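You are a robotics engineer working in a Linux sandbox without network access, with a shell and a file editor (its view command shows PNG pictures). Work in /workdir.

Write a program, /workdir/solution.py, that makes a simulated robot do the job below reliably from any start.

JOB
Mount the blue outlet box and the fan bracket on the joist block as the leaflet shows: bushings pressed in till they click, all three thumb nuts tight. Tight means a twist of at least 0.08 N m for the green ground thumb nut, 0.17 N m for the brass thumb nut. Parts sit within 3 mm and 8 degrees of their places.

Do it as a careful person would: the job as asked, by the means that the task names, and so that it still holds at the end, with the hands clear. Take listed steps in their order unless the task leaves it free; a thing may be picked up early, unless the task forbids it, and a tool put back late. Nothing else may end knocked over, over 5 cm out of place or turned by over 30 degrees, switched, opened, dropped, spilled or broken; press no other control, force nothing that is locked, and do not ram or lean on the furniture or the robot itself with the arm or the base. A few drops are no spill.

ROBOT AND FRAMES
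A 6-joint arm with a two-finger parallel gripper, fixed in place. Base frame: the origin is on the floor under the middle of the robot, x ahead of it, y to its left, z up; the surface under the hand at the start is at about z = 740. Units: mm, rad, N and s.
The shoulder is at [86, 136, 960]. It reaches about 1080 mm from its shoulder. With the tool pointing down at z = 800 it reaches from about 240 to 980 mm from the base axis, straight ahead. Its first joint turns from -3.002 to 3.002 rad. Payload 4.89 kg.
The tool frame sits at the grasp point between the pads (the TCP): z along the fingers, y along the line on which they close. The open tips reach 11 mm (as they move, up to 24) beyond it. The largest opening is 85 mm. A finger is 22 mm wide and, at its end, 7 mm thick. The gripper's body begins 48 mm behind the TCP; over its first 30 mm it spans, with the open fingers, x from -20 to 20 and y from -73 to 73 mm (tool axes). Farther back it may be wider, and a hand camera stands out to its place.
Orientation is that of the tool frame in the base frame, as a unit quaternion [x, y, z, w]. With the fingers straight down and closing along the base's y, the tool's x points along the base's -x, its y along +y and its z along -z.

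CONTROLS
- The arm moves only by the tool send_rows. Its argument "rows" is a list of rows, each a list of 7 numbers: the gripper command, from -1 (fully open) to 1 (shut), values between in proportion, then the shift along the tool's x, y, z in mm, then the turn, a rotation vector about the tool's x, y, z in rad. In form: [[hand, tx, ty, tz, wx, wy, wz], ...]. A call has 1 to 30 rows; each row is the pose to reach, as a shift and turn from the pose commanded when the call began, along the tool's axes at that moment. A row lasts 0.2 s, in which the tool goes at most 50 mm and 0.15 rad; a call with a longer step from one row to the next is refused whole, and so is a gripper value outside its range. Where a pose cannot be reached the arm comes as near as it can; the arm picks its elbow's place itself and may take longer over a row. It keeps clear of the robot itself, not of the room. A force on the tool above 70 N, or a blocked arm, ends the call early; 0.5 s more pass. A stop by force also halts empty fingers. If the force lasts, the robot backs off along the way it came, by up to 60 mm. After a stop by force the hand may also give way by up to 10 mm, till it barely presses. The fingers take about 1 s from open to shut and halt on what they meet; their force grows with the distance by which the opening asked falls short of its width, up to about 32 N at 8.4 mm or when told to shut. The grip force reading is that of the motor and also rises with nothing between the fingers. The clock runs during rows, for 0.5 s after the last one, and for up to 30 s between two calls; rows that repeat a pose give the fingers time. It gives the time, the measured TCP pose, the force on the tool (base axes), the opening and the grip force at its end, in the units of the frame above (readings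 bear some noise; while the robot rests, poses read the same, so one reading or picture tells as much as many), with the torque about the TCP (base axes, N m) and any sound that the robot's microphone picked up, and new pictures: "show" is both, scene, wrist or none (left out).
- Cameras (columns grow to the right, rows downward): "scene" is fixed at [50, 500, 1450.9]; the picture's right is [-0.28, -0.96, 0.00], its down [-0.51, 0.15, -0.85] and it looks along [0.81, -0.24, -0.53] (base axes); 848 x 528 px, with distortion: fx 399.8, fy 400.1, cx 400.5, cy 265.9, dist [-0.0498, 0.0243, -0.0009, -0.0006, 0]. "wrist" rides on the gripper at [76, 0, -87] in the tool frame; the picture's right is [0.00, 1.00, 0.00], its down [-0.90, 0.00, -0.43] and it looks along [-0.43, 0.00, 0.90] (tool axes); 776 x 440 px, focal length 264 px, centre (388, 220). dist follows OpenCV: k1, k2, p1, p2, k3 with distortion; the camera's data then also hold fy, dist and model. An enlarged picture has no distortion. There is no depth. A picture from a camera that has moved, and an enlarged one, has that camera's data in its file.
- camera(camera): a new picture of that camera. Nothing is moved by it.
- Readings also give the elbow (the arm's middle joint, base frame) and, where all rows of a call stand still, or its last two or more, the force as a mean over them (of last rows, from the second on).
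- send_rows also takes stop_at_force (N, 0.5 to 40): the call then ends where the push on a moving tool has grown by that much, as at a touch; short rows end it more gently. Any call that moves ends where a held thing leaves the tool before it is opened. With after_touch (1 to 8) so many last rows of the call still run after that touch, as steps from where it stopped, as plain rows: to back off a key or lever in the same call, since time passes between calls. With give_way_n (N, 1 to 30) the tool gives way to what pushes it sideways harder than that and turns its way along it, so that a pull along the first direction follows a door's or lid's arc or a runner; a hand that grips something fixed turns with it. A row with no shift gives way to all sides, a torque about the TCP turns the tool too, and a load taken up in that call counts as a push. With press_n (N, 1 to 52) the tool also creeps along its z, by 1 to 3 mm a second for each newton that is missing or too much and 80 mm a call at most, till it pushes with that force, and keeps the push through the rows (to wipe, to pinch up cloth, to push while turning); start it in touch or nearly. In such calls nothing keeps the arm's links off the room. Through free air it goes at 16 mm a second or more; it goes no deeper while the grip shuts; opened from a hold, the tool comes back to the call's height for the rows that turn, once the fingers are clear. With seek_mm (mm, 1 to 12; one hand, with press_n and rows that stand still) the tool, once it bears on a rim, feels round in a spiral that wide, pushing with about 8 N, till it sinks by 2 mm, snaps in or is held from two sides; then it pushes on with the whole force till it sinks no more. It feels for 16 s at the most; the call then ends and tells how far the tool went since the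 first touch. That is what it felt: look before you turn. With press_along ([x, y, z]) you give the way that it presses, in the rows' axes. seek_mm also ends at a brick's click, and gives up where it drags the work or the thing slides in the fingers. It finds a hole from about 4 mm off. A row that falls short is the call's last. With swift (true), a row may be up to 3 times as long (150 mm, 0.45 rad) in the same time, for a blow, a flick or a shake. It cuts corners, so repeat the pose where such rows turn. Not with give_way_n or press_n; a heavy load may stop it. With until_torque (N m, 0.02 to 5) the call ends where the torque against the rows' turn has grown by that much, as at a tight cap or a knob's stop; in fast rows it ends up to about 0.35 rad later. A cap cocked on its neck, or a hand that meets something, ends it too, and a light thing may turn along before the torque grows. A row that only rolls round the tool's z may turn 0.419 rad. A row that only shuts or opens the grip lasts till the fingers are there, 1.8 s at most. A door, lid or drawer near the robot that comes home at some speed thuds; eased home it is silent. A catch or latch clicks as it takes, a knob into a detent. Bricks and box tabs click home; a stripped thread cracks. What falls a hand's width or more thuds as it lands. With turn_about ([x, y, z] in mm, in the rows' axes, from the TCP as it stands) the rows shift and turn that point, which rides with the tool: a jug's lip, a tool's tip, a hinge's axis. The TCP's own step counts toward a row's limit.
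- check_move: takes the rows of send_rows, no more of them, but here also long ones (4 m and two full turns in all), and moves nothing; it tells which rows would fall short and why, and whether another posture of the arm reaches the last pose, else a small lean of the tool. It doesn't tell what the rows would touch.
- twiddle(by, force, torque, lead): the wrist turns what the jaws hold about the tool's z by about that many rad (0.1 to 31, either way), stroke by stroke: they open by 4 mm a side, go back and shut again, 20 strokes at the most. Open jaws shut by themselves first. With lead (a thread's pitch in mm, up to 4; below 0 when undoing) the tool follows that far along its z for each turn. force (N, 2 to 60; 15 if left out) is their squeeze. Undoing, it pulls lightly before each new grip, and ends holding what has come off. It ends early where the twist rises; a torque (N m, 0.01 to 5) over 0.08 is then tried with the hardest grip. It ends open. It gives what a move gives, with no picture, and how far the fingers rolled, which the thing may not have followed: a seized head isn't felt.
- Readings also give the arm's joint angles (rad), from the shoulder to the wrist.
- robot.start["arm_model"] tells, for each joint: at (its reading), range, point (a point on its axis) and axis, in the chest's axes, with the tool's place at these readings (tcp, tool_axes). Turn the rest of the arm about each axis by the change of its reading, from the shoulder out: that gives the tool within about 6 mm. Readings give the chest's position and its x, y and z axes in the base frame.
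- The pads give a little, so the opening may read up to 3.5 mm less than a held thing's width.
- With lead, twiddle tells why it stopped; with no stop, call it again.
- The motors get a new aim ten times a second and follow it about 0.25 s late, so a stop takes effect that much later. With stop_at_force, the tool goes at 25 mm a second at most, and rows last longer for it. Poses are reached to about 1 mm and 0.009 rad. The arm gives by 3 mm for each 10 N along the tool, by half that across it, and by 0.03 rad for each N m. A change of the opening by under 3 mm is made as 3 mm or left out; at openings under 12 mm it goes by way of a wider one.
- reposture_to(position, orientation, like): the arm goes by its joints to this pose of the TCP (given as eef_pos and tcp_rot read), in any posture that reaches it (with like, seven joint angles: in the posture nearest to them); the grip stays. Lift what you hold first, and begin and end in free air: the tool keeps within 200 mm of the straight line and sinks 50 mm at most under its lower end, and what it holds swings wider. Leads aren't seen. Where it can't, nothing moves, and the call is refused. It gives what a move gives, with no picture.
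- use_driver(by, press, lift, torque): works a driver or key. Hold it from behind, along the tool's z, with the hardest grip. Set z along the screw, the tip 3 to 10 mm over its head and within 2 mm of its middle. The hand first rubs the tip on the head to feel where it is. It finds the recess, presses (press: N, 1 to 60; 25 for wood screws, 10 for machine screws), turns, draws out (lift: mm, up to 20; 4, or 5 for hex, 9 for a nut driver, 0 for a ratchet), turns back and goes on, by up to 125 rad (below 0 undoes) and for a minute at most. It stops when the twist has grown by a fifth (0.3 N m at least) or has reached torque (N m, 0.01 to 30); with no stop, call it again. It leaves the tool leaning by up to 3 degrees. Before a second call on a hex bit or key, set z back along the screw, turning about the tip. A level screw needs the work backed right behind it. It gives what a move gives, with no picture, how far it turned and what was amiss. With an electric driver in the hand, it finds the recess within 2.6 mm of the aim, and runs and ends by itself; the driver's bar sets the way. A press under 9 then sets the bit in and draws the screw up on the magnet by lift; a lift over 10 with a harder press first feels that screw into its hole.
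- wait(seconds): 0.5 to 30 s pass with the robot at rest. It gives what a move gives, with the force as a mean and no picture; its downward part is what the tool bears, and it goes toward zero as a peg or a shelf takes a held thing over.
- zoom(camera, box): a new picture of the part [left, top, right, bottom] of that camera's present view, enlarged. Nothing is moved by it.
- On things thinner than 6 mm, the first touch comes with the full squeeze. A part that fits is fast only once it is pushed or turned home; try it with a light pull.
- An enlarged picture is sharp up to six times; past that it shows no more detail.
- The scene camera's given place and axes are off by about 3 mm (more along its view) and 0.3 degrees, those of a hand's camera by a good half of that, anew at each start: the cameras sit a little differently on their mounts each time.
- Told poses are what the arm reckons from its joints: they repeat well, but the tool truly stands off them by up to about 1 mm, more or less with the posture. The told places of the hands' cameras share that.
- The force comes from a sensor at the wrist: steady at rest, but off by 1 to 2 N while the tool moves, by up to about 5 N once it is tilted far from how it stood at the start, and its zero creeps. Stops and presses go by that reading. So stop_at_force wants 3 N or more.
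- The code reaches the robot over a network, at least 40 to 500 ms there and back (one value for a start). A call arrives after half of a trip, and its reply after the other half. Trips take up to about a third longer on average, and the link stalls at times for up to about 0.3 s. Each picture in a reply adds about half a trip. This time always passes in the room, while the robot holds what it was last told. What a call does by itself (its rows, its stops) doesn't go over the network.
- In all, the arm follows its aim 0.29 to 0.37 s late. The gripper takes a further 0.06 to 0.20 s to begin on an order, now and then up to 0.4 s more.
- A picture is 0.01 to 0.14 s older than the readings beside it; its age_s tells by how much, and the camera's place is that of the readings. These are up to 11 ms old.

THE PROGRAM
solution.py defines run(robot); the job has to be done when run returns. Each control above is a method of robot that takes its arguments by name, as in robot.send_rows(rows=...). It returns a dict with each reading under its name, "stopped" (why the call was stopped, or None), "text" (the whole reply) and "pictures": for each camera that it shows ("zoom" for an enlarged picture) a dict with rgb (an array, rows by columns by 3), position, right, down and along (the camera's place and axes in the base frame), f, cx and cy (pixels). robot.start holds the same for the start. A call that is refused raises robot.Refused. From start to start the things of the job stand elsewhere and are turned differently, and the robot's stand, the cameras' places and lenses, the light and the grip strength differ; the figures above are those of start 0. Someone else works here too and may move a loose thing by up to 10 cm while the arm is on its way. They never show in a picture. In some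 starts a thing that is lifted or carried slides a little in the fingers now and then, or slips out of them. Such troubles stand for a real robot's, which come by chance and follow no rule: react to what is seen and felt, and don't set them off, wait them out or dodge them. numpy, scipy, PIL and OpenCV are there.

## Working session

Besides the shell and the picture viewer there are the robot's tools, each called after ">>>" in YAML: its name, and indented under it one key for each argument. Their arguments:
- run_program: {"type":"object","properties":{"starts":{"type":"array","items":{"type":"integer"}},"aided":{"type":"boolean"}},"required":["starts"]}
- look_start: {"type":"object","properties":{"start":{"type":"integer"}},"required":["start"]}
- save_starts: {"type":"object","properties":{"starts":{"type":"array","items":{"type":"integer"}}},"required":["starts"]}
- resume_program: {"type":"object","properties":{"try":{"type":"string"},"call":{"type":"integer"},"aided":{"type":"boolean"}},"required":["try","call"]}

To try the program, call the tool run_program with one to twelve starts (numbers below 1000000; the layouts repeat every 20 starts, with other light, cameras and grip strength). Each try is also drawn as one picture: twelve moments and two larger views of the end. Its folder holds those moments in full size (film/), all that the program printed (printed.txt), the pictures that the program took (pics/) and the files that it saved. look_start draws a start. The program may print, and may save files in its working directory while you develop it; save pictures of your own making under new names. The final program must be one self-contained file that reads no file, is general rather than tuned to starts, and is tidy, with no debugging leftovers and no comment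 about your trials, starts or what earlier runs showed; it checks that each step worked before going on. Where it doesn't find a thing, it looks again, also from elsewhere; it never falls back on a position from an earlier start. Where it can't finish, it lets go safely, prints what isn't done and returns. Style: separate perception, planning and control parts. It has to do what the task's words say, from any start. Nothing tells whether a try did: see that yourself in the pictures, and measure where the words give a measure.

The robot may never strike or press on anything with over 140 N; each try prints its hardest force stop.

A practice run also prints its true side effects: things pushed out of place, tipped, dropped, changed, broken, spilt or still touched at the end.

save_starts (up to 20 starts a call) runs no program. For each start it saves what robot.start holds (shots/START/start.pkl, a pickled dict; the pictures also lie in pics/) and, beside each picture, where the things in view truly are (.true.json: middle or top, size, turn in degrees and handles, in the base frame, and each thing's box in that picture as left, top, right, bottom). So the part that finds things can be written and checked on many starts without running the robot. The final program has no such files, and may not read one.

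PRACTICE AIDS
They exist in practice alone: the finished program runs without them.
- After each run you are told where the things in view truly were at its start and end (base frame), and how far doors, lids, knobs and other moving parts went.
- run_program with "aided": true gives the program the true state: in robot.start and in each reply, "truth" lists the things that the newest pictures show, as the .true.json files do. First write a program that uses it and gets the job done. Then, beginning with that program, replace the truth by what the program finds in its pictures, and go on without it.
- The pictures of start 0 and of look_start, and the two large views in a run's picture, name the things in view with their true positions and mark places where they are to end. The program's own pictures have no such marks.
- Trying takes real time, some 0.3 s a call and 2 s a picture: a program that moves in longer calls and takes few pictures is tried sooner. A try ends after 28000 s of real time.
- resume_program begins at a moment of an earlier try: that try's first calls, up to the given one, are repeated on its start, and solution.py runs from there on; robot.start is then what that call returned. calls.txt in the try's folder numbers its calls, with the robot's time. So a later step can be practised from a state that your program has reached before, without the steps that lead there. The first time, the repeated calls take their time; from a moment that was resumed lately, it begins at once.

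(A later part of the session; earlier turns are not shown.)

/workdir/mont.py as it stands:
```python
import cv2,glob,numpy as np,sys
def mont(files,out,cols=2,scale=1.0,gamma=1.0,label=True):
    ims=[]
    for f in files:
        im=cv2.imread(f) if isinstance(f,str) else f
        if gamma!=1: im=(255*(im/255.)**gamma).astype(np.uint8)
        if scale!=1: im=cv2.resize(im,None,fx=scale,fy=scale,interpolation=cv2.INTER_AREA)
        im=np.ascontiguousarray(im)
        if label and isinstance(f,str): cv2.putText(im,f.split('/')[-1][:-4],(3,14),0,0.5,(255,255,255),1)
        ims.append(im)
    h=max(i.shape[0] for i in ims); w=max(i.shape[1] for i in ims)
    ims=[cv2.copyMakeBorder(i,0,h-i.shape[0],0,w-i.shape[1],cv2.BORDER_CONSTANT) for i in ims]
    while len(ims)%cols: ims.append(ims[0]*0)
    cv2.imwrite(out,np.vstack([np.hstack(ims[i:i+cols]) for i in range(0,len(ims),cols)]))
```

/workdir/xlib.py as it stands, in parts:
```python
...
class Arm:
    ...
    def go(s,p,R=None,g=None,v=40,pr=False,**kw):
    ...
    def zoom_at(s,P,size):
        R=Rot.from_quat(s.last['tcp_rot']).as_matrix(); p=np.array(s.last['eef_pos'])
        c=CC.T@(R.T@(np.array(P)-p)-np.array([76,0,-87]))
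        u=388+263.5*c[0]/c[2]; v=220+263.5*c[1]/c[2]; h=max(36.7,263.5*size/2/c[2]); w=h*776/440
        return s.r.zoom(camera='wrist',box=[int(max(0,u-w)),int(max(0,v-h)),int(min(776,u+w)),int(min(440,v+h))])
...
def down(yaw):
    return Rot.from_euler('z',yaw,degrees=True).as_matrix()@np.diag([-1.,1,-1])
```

View /workdir/pics/a.png

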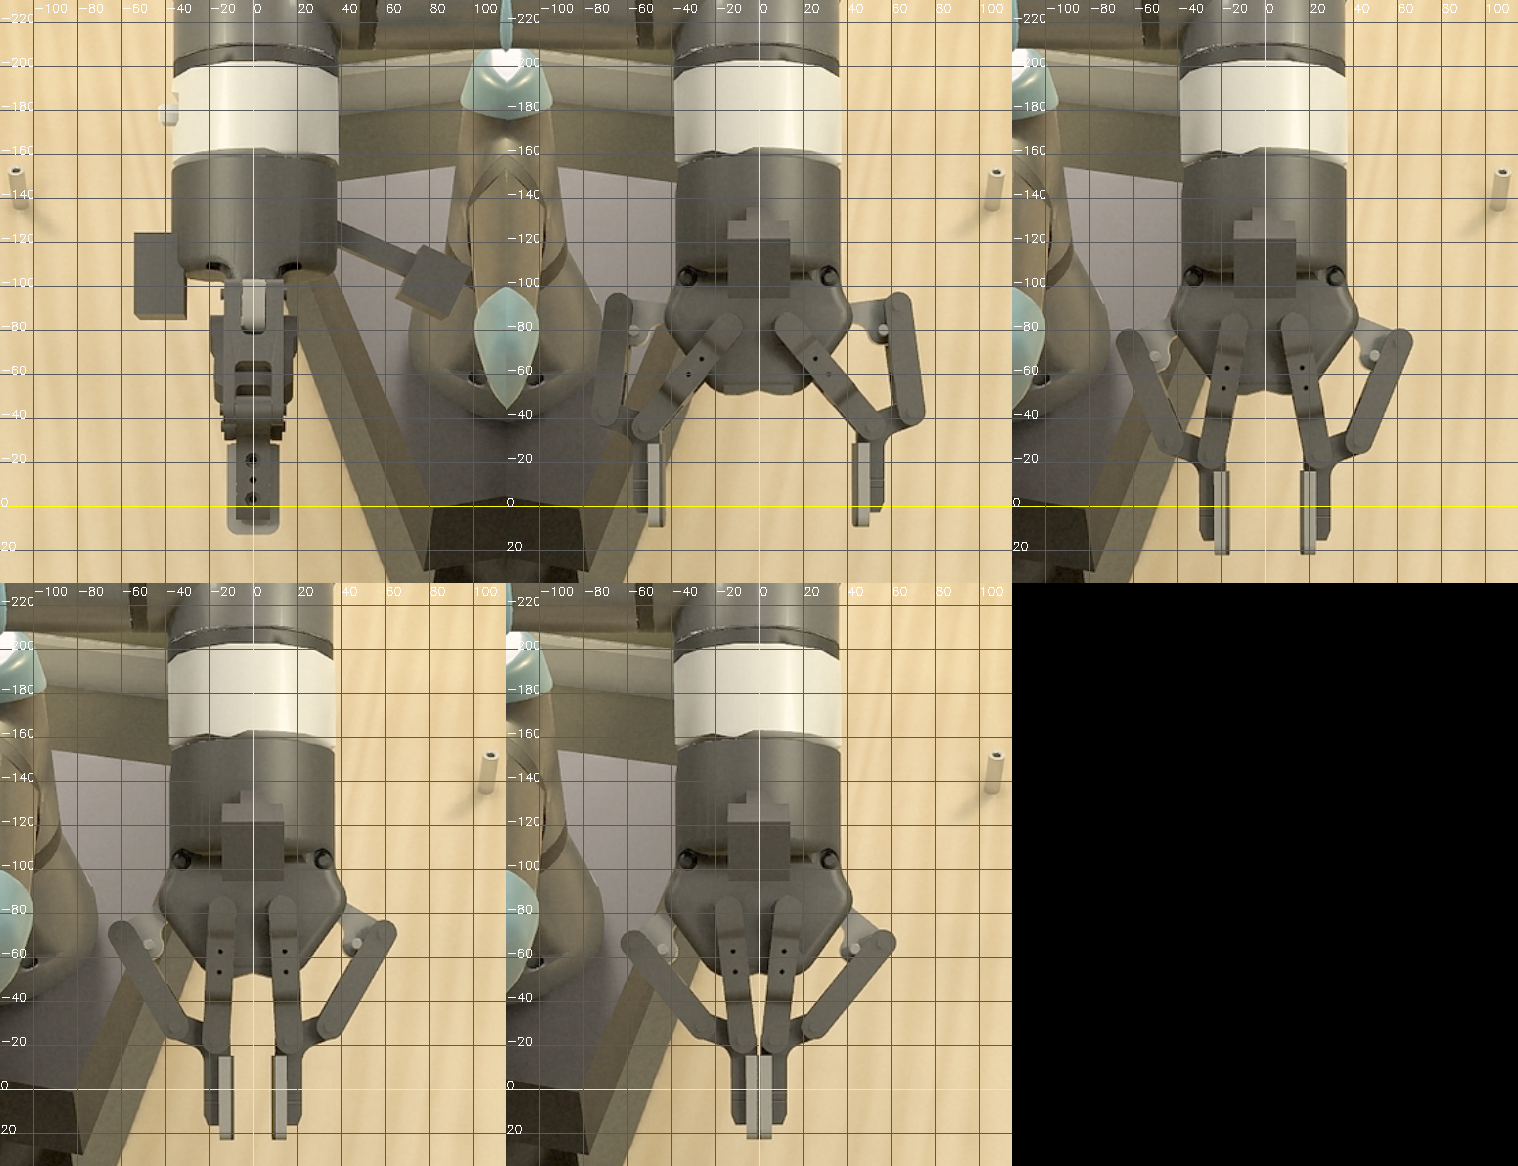

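```bash
cd /workdir
python3 -c "
import pickle,numpy as np
from scipy.spatial.transform import Rotation as Rot
np.set_printoptions(precision=3,suppress=True,linewidth=200)
for s in range(20):
    d=pickle.load(open(f'shots/{s}/start.pkl','rb')); w=d['pictures']['wrist']
    R=Rot.from_quat(d['tcp_rot']).as_matrix()
    print(s,R.T@(w['position']-d['eef_pos']),R.T@w['along'],w['f'],w['cx'],w['cy'],w.get('dist'),w['rgb'].shape,d['pictures']['scene']['f'], w['rgb'].reshape(-1,3).mean(0).round())
"; python3 -c "
from mont import *
mont([f'shots/{s}/pics/000_wrist.png' for s in range(20)],'pics/a.png',cols=4,scale=0.55,label=False)
mont([f'shots/{s}/pics/000_scene.png' for s in (6,9,11,13,15,17)],'pics/b.png',cols=2,scale=1,label=False)"
```

```text
0 [ 75.852   0.    -87.204] [-0.428 -0.     0.904] 263.5 388.0 220.0 None (440, 776, 3) 399.8 [128. 119.  85.]
1 [ 75.025  -0.4   -87.55 ] [-0.43   0.001  0.903] 263.5 388.0 220.0 None (440, 776, 3) 453.6 [ 94. 107.  88.]
2 [ 75.575  -0.551 -87.648] [-0.43  -0.001  0.903] 263.5 388.0 220.0 None (440, 776, 3) 439.3 [119. 112.  85.]
3 [ 74.601  -0.576 -87.401] [-0.43  -0.001  0.903] 263.5 388.0 220.0 None (440, 776, 3) 388.9 [124. 109.  74.]
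4 [ 74.699   0.649 -87.3  ] [-0.43   0.001  0.903] 263.5 388.0 220.0 None (440, 776, 3) 297.3 [140. 125.  86.]
5 [ 75.275   0.199 -87.249] [-0.432  0.001  0.902] 263.5 388.0 220.0 None (440, 776, 3) 442.1 [119. 110.  77.]
6 [ 75.6     0.075 -87.3  ] [-0.431 -0.001  0.902] 263.5 388.0 220.0 None (440, 776, 3) 297.3 [141. 127.  84.]
7 [ 75.4  -0.6 -87.5] [-0.431  0.001  0.903] 263.5 388.0 220.0 None (440, 776, 3) 408.6 [95. 91. 63.]
8 [ 74.875  -0.575 -87.349] [-0.432  0.002  0.902] 263.5 388.0 220.0 None (440, 776, 3) 297.3 [115. 105.  70.]
9 [ 75.3    -0.074 -87.1  ] [-0.431 -0.     0.902] 263.5 388.0 220.0 None (440, 776, 3) 360.6 [147. 137.  99.]
10 [ 74.9  -0.5 -87.5] [-0.431 -0.001  0.902] 263.5 388.0 220.0 None (440, 776, 3) 388.6 [108.  93.  64.]
11 [ 75.499  -0.551 -87.2  ] [-0.431  0.001  0.902] 263.5 388.0 220.0 None (440, 776, 3) 318.4 [144. 128.  92.]
12 [ 74.898   0.525 -87.201] [-0.43  -0.001  0.903] 263.5 388.0 220.0 None (440, 776, 3) 400.4 [160. 139.  99.]
13 [ 74.5   0.3 -87.2] [-0.431  0.     0.902] 263.5 388.0 220.0 None (440, 776, 3) 388.4 [143. 122.  83.]
14 [ 74.4  -0.6 -87.5] [-0.428  0.002  0.904] 263.5 388.0 220.0 None (440, 776, 3) 382.2 [127. 113.  80.]
15 [ 74.725   0.25  -87.55 ] [-0.43   0.     0.903] 263.5 388.0 220.0 None (440, 776, 3) 394.3 [150. 137. 101.]
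16 [ 75.295   1.052 -87.4  ] [-0.43  -0.     0.903] 263.5 388.0 220.0 None (440, 776, 3) 442.4 [125. 111.  77.]
17 [ 75.198   0.526 -87.401] [-0.43  -0.     0.903] 263.5 388.0 220.0 None (440, 776, 3) 418.2 [155. 140.  97.]
18 [ 74.5    -0.275 -87.4  ] [-0.429 -0.     0.903] 263.5 388.0 220.0 None (440, 776, 3) 391.2 [124. 108.  76.]
19 [ 75.5  -0.3 -87.3] [-0.43   0.     0.903] 263.5 388.0 220.0 None (440, 776, 3) 443.6 [112. 106.  75.]
```

View /workdir/pics/a.png

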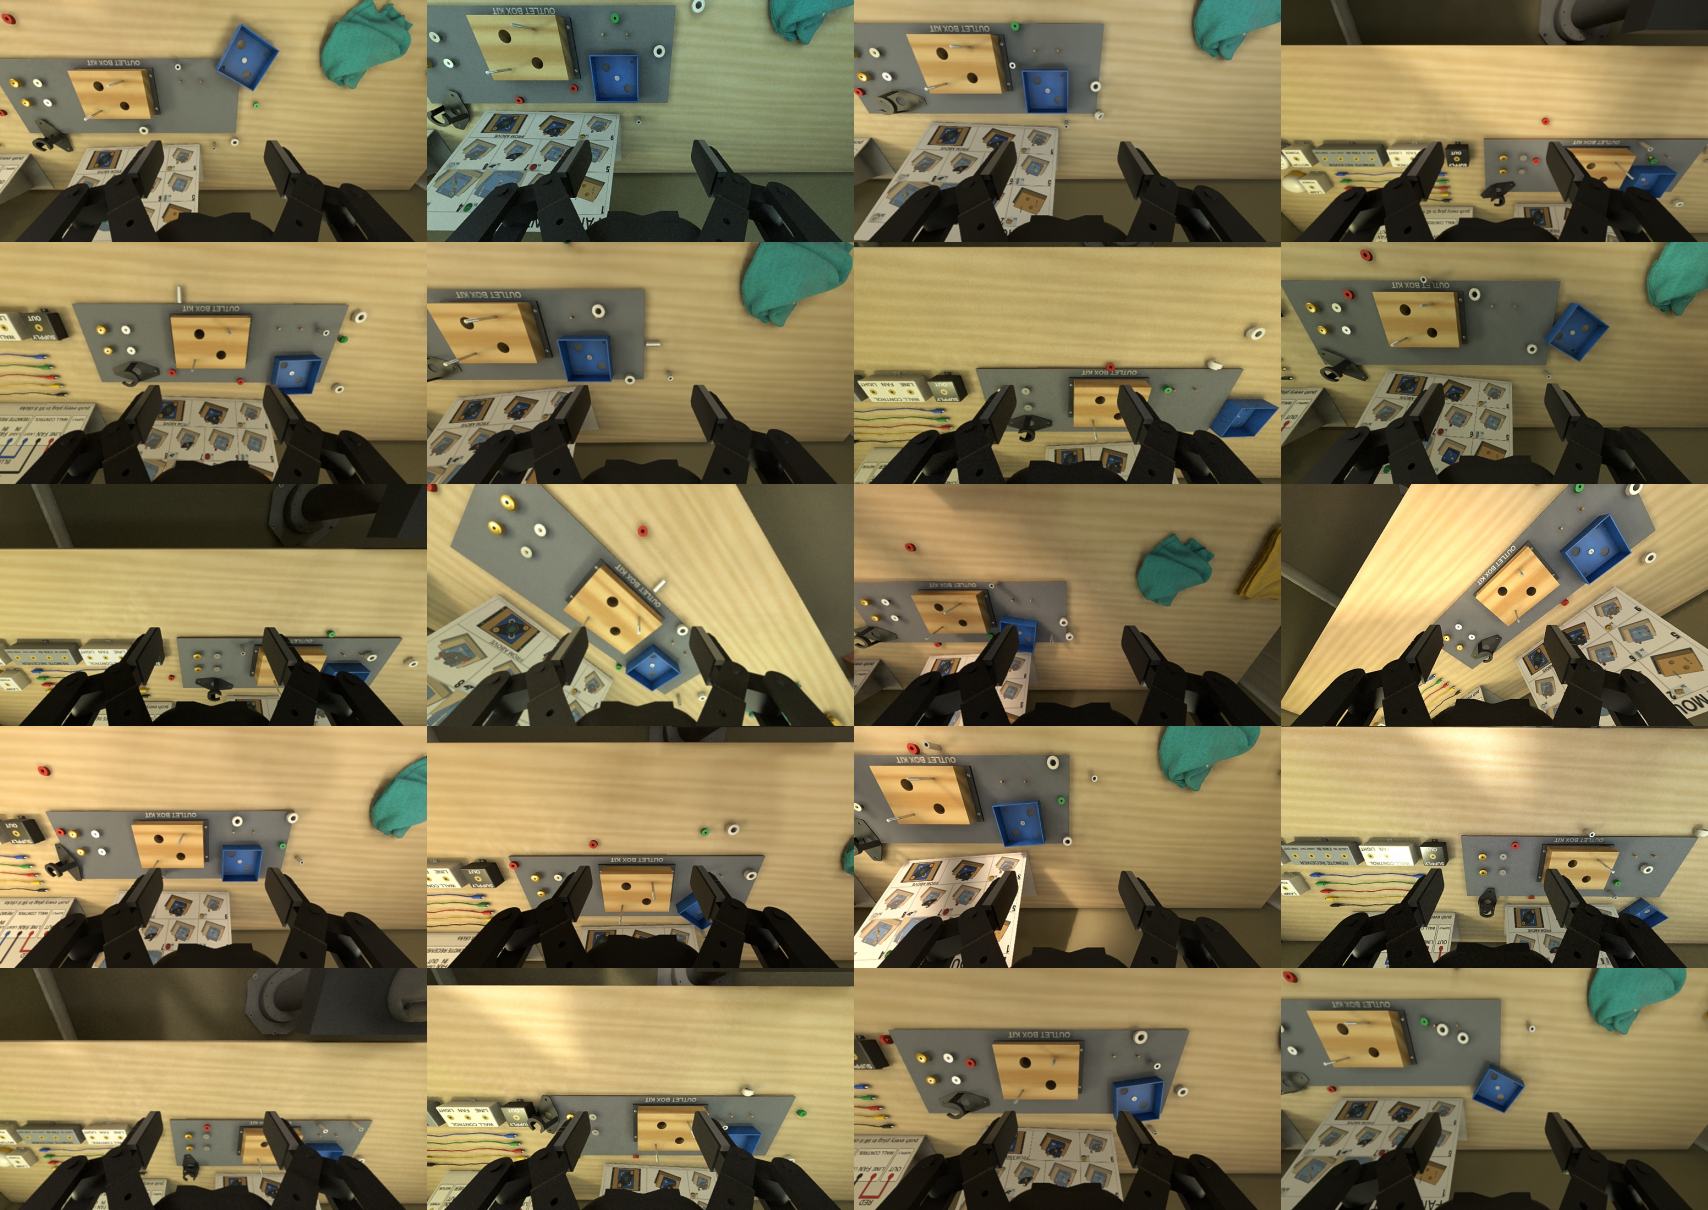

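View /workdir/pics/b.png

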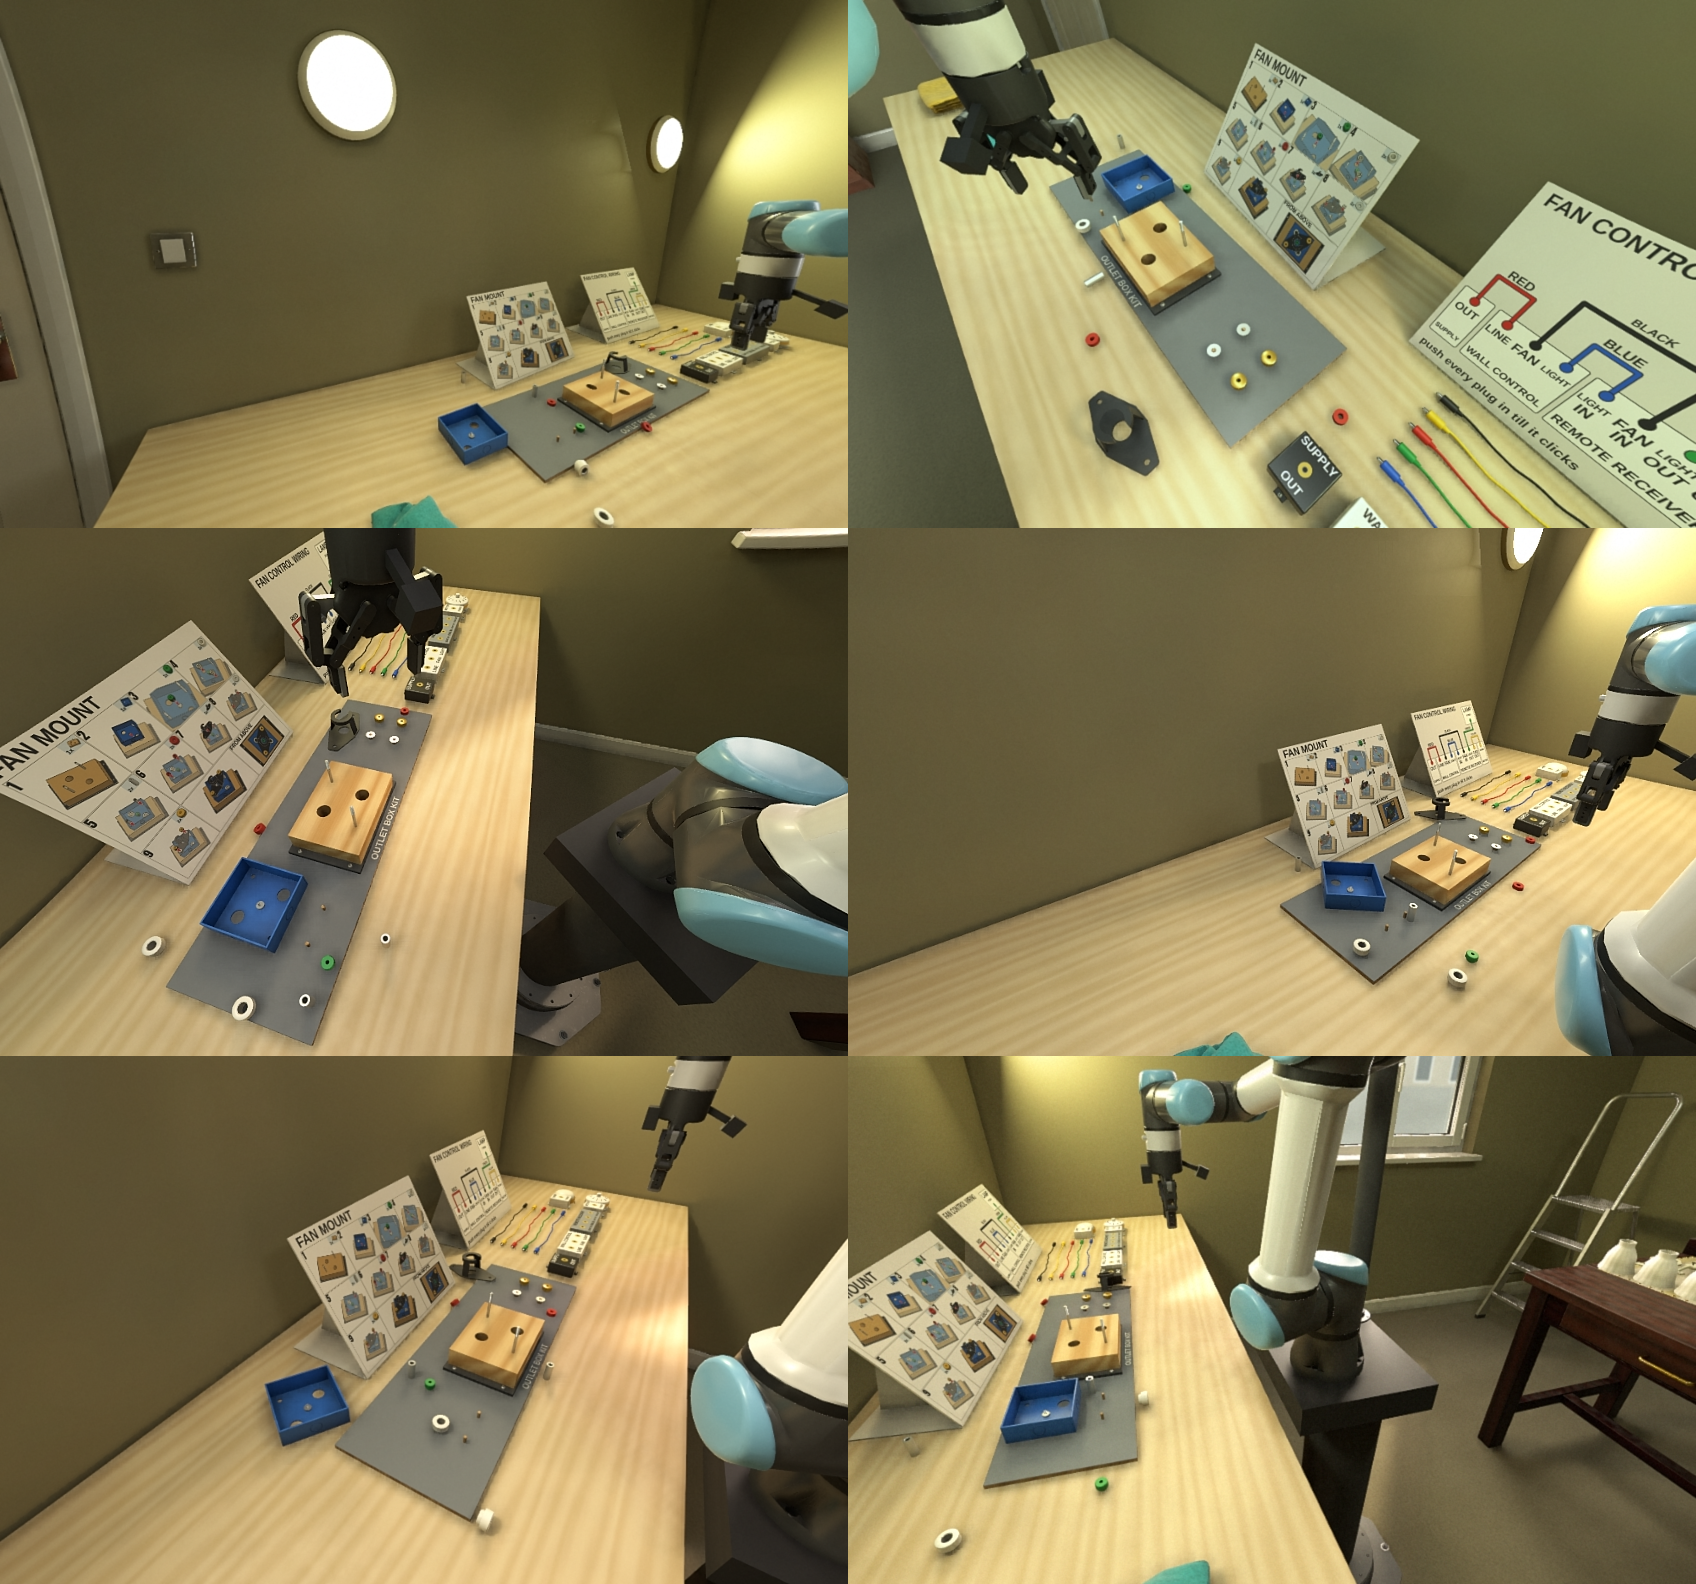

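```bash
cd /workdir; cat xlib.py > solution.py; cat >> solution.py <<'E'
def run(robot):
    np.set_printoptions(precision=2,suppress=True,linewidth=200)
    a=Arm(robot)
    out=[]
    def view(n,P,yaw,off,d,sz):
        P=np.array(P,float)
        # off: angle of the line of sight from the vertical, toward tool -x
        R=down(yaw); o=np.radians(off[0]); t=np.radians(off[1])
        cam=P+R@np.array([np.sin(o),0,-np.cos(o)])*d
        R=R@Rot.from_rotvec([0,t,0]).as_matrix()
        a.go(cam-R@np.array([75.2,0,-87.4]),R)
        z=a.zoom_at(P,sz); c=z['pictures']['zoom']; r=a.last
        Rt=Rot.from_quat(r['tcp_rot']).as_matrix()
        print(n,yaw,off,Rt.T@(c['position']-r['eef_pos']),Rt.T@c['along']*1000, np.array(r['eef_pos'])-a.p)
        out.append((n,r['eef_pos'],r['tcp_rot'],c))
    J=[548,-190,800]
    for yaw,off in ((0,(20,0)),(0,(-5,20)),(0,(40,-20)),(70,(25,0)),(130,(25,0)),(60,(45,-20)),(-60,(25,0)),(-120,(25,0)),(-170,(20,0)),(-70,(45,-20)),(0,(20,0))):
        view('block',J,yaw,off,240,190)
    for yaw,off in ((0,(15,0)),(60,(30,0)),(-60,(30,0)),(-130,(25,0)),(-20,(45,-20))):
        view('box',[618,22,765],yaw,off,210,170)
    a.go([548,-300,1000],down(0))
    for yaw,off in ((0,(15,0)),(70,(30,0)),(0,(50,-20)),(-70,(30,0)),(-90,(45,-15)),(-130,(25,0))):
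        view('bracket',[651,-425,770],yaw,off,200,130)
    for n,P in (('brass',[518,-485,756]),('washer',[518,-420,759]),('iso',[355,-257,744]),('green',[460,-46,756]),('bush',[604,159,758]),('spacer',[547,-59,767])):
        a.go(np.array(P)+[0,0,200],down(0))
        for yaw,off in ((0,(15,0)),(-30,(40,0)),(-10,(62,-25))):
            view(n,P,yaw,off,150 if off[0]<35 else 200,45)
        a.go(np.array(P)+[0,0,200],down(0))
    pickle.dump(out,open('views.pkl','wb'))
    for k in range(4):
        T=np.array([500+20*k,-100+30*k,950-15*k]); r=a.go(T,down(30*k)); 
        for i in range(4):
            e=T-np.array(r['eef_pos']); R=Rot.from_quat(r['tcp_rot']).as_matrix(); w=Rot.from_matrix(R.T@a.R).as_rotvec()
            print(i,e,w*1000)
            r=robot.send_rows(rows=[[-1,*map(float,R.T@e),*map(float,w)]]*2)
        for i in range(6):
            r=robot.send_rows(rows=[[-1,0,0,2,0,0,0]]); print('   down',np.array(r['eef_pos'])-T)
        a.p=np.array(r['eef_pos'])
E
```

```text
(no output)
```

>>> run_program:
  starts: [2]

```text
start 2: the program ran to its end; ended at 205 s after 137 calls; force stops 0; side effects: none; picture: runs/005_start2/film.png
truly, at the start (base frame, mm): blue outlet box middle [618.0, 22.0, 768.0], turned -90.0 degrees; steel spacer middle [547.0, -59.0, 767.0], turned 158.0 degrees; rubber isolator middle [622.0, -530.0, 753.0], turned 88.0 degrees; wide washer middle [578.0, -420.0, 759.0], turned -90.0 degrees; steel spacer middle [726.0, 76.0, 758.0], turned -45.0 degrees; rubber isolator middle [355.0, -257.0, 744.0], turned 116.0 degrees; wide washer middle [518.0, -420.0, 759.0], turned -90.0 degrees; ball seat bracket middle [651.0, -425.0, 774.0], turned -90.0 degrees; green ground thumb nut middle [460.0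, -46.0, 756.0], turned -134.0 degrees; cable bushing middle [697.0, 179.0, 752.0], turned -38.0 degrees; brass thumb nut middle [578.0, -485.0, 756.0], turned 90.0 degrees; cable bushing middle [604.0, 159.0, 758.0], turned 171.0 degrees; brass thumb nut middle [518.0, -485.0, 756.0], turned 90.0 degrees; joist block middle [548.0, -190.0, 803.0], turned -90.0 degrees; outlet box leaflet middle [832.0, -165.0, 873.0], turned -93.0 degrees; grey kit board middle [573.0, -190.0, 751.0], turned -90.0 degrees
truly, at the end (base frame, mm): blue outlet box middle [618.0, 21.0, 768.0], turned -91.0 degrees; steel spacer middle [547.0, -59.0, 767.0], turned 158.0 degrees; rubber isolator middle [622.0, -530.0, 753.0], turned 88.0 degrees; wide washer middle [578.0, -420.0, 759.0], turned -90.0 degrees; steel spacer middle [726.0, 76.0, 758.0], turned -45.0 degrees; rubber isolator middle [355.0, -257.0, 744.0], turned 116.0 degrees; wide washer middle [518.0, -420.0, 759.0], turned -90.0 degrees; ball seat bracket middle [636.0, -398.0, 774.0], turned -90.0 degrees; green ground thumb nut middle [460.0, -46.0, 756.0], turned -134.0 degrees; cable bushing middle [695.0, 181.0, 752.0], turned -36.0 degrees; brass thumb nut middle [578.0, -485.0, 756.0], turned 90.0 degrees; cable bushing middle [604.0, 159.0, 758.0], turned 171.0 degrees; brass thumb nut middle [518.0, -485.0, 756.0], turned 90.0 degrees; joist block middle [548.0, -190.0, 803.0], turned -90.0 degrees; grey kit board middle [573.0, -190.0, 751.0], turned -90.0 degrees; outlet box leaflet middle [832.0, -165.0, 873.0], turned -93.0 degrees
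    -1.36  902.34] [-0.48 -0.2   0.11]
washer -30 (40, 0) [ 75.27  -0.56 -87.66] [-431.54   -2.26  902.07] [-0.39 -0.08 -0.11]
washer -10 (62, -25) [ 75.43  -0.44 -87.39] [-431.01   -1.69  902.32] [-0.19 -0.02  0.04]
iso 0 (15, 0) [ 75.57  -0.33 -87.45] [-430.41   -2.19  902.54] [-0.68  0.   -0.19]
iso -30 (40, 0) [ 75.19  -0.2  -87.83] [-428.58   -3.02  903.49] [-0.19 -0.08 -0.01]
iso -10 (62, -25) [ 75.56  -0.62 -87.6 ] [-429.48   -1.58  903.07] [6.01 3.78 5.44]
green 0 (15, 0) [ 75.41  -0.06 -87.26] [-430.46   -1.37  902.64] [ 23.52 -17.9   -7.59]
green -30 (40, 0) [ 75.62  -0.02 -87.29] [-429.7    -1.94  903.05] [27.81 -9.98 -1.41]
green -10 (62, -25) [ 75.38  -0.24 -87.75] [-429.19   -1.34  903.23] [24.61 -7.02  1.04]
bush 0 (15, 0) [ 75.51  -0.37 -87.49] [-429.94   -0.29  902.95] [ 41.42 -30.1  -19.09]
bush -30 (40, 0) [ 75.14  -0.78 -87.21] [-430.5    -0.03  902.6 ] [ 45.01 -22.48  -9.61]
bush -10 (62, -25) [ 75.21  -0.34 -87.74] [-430.62   -2.47  902.52] [ 42.21 -20.42  -7.96]
spacer 0 (15, 0) [ 75.76  -0.26 -87.19] [-430.62   -1.76  902.54] [ 22.82 -25.2  -17.69]
spacer -30 (40, 0) [ 75.38  -0.79 -87.52] [-429.67   -1.03  902.97] [ 27.11 -17.38 -11.21]
spacer -10 (62, -25) [ 75.25  -0.78 -87.6 ] [-430.06   -1.04  902.78] [ 24.31 -14.82  -6.36]
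0 [-32.9  22.2  13.9] [  36.01 -106.04  -86.03]
1 [-0.4 -0.2  0.1] [-2.  4.  0.]
2 [ 0.4 -0.5  0.1] [-2.  2.  0.]
3 [-0.3  0.7 -0.5] [ 6. -6.  0.]
   down [ 0.3  0.7 -1.8]
   down [ 0.   0.6 -3.9]
   down [ 0.1  0.5 -5.6]
   down [ 0.1  0.6 -7.8]
   down [ 0.2  0.7 -9.7]
   down [  0.2   0.7 -11.7]
0 [0.2 0.3 0.7] [-1.41 -2.45  0.31]
1 [ 0.2  0.3 -0.1] [-1.41 -2.45  0.31]
2 [ 0.3 -0.1 -0.2] [-0.14  8.24  0.31]
3 [-0.7  0.5 -0.1] [ 4.38 -0.9   0.31]
   down [-0.5  0.7 -2.1]
   down [-0.4  0.6 -3.9]
   down [-0.4  0.6 -6. ]
   down [-0.6  0.9 -8. ]
   down [-0.8  0.7 -9.9]
   down [ -0.5   0.9 -12.1]
0 [-0.2  0.2 -0.1] [-2.2  -8.2  -1.71]
1 [-0.1  0.3 -0.2] [-3.    5.2  -1.71]
2 [-0.1  0.3 -0.2] [ 4.47  0.27 -1.71]
3 [-0.4 -0.4  0.8] [ 4.47  0.27 -1.71]
   down [-0.7 -0.5 -1.9]
   down [-0.6 -0.4 -3.8]
   down [-0.6 -0.6 -5.9]
   down [-0.5 -0.5 -8. ]
   down [-0.5 -0.5 -9.7]
   down [ -0.5  -0.6 -11.9]
0 [-0.2 -0.3 -0.7] [-1.41 -7.07  7.07]
1 [-0.4 -0.2  0.5] [-1.41  1.41 -2.83]
2 [ 0.7 -0.3  0.4] [-1.41  1.41 -2.83]
3 [-0.4  0.8 -0.5] [-1.41  1.41  5.66]
   down [-0.7  0.4 -2.3]
   down [-0.5  0.4 -4.5]
   down [-0.7  0.4 -6.5]
   down [-0.6  0.6 -8.6]
   down [ -0.4   0.4 -10.4]
   down [ -0.3   0.3 -12.5]
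```

```bash
cd /workdir; cat runs/005_start2/printed.txt | head -42
```

```text
block 0 (20, 0) [ 75.45  -0.17 -87.2 ] [-430.11   -0.99  902.79] [-0.32 -0.2  -0.03]
block 0 (-5, 20) [ 75.47  -0.61 -87.31] [-429.89   -0.21  902.86] [-0.09 -0.2  -0.14]
block 0 (40, -20) [ 75.39  -0.73 -87.53] [-429.86   -1.11  902.92] [ 0.11  0.2  -0.14]
block 70 (25, 0) [ 75.85   0.13 -87.09] [-430.      0.09  902.8 ] [-0.13 -0.35  0.69]
block 130 (25, 0) [ 74.77   0.47 -87.64] [-429.09    1.91  903.28] [ 0.14 -0.31  0.19]
block 60 (45, -20) [ 75.43   0.13 -87.66] [-428.14    1.06  903.77] [ 0.27 -0.32 -0.2 ]
block -60 (25, 0) [ 75.07  -0.46 -87.37] [-430.4    -0.78  902.68] [-0.49 -0.11  0.69]
block -120 (25, 0) [ 74.68  -0.32 -87.5 ] [-432.97    0.59  901.32] [-0.11 -0.61 -0.01]
block -170 (20, 0) [ 74.49   0.4  -87.38] [-430.64   -0.25  902.5 ] [-0.08  0.   -0.13]
block -70 (45, -20) [ 74.85  -0.39 -87.08] [-432.88   -0.77  901.48] [-0.65 -0.08  0.3 ]
block 0 (20, 0) [ 75.78  -0.6  -87.55] [-429.91   -1.2   902.84] [-0.32  0.   -0.13]
box 0 (15, 0) [ 75.5   -0.38 -87.6 ] [-429.5    -1.59  903.1 ] [ 0.05 -0.1   0.56]
box 60 (30, 0) [ 75.65   0.36 -87.49] [-429.06   -0.38  903.36] [ 0.6  -0.39 -0.07]
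box -60 (30, 0) [ 75.06  -0.56 -87.51] [-430.64   -1.15  902.55] [ 0.2  -0.41 -0.07]
box -130 (25, 0) [ 74.53  -0.37 -87.14] [-432.76    0.78  901.54] [ 0.19 -0.48  0.28]
box -20 (45, -20) [ 75.33  -0.39 -87.28] [-430.61   -0.86  902.5 ] [-0.36  0.11  0.52]
bracket 0 (15, 0) [ 75.85  -0.05 -87.3 ] [-430.81   -1.36  902.48] [-0.34 -0.5   0.11]
bracket 70 (30, 0) [ 75.69   0.14 -87.42] [-428.86    0.11  903.4 ] [-0.62  0.    0.09]
bracket 0 (50, -20) [ 75.38  -0.27 -87.52] [-429.78   -1.44  902.89] [-0.75 -0.5   0.75]
bracket -70 (30, 0) [ 74.94  -0.46 -87.43] [-432.01   -0.5   901.81] [-1.02 -0.4  -0.11]
bracket -90 (45, -15) [ 74.79  -0.52 -87.42] [-431.04    0.27  902.31] [ 0.    0.04 -0.16]
bracket -130 (25, 0) [ 74.38  -0.35 -87.23] [-430.93    0.78  902.38] [-0.39 -0.44  0.44]
brass 0 (15, 0) [ 75.5   -0.52 -87.3 ] [-429.7    -0.25  903.  ] [-0.78  0.2   0.11]
brass -30 (40, 0) [ 75.38  -0.55 -87.35] [-430.8    -0.41  902.47] [ 0.01 -0.48  0.39]
brass -10 (62, -25) [ 75.39  -0.15 -87.41] [-430.02   -1.5   902.85] [-0.59  0.08  0.54]
washer 0 (15, 0) [ 75.88  -0.55 -87.25] [-430.9    -1.36  902.34] [-0.48 -0.2   0.11]
washer -30 (40, 0) [ 75.27  -0.56 -87.66] [-431.54   -2.26  902.07] [-0.39 -0.08 -0.11]
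washer -10 (62, -25) [ 75.43  -0.44 -87.39] [-431.01   -1.69  902.32] [-0.19 -0.02  0.04]
iso 0 (15, 0) [ 75.57  -0.33 -87.45] [-430.41   -2.19  902.54] [-0.68  0.   -0.19]
iso -30 (40, 0) [ 75.19  -0.2  -87.83] [-428.58   -3.02  903.49] [-0.19 -0.08 -0.01]
iso -10 (62, -25) [ 75.56  -0.62 -87.6 ] [-429.48   -1.58  903.07] [6.01 3.78 5.44]
green 0 (15, 0) [ 75.41  -0.06 -87.26] [-430.46   -1.37  902.64] [ 23.52 -17.9   -7.59]
green -30 (40, 0) [ 75.62  -0.02 -87.29] [-429.7    -1.94  903.05] [27.81 -9.98 -1.41]
green -10 (62, -25) [ 75.38  -0.24 -87.75] [-429.19   -1.34  903.23] [24.61 -7.02  1.04]
bush 0 (15, 0) [ 75.51  -0.37 -87.49] [-429.94   -0.29  902.95] [ 41.42 -30.1  -19.09]
bush -30 (40, 0) [ 75.14  -0.78 -87.21] [-430.5    -0.03  902.6 ] [ 45.01 -22.48  -9.61]
bush -10 (62, -25) [ 75.21  -0.34 -87.74] [-430.62   -2.47  902.52] [ 42.21 -20.42  -7.96]
spacer 0 (15, 0) [ 75.76  -0.26 -87.19] [-430.62   -1.76  902.54] [ 22.82 -25.2  -17.69]
spacer -30 (40, 0) [ 75.38  -0.79 -87.52] [-429.67   -1.03  902.97] [ 27.11 -17.38 -11.21]
spacer -10 (62, -25) [ 75.25  -0.78 -87.6 ] [-430.06   -1.04  902.78] [ 24.31 -14.82  -6.36]
0 [-32.9  22.2  13.9] [  36.01 -106.04  -86.03]
1 [-0.4 -0.2  0.1] [-2.  4.  0.]
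```

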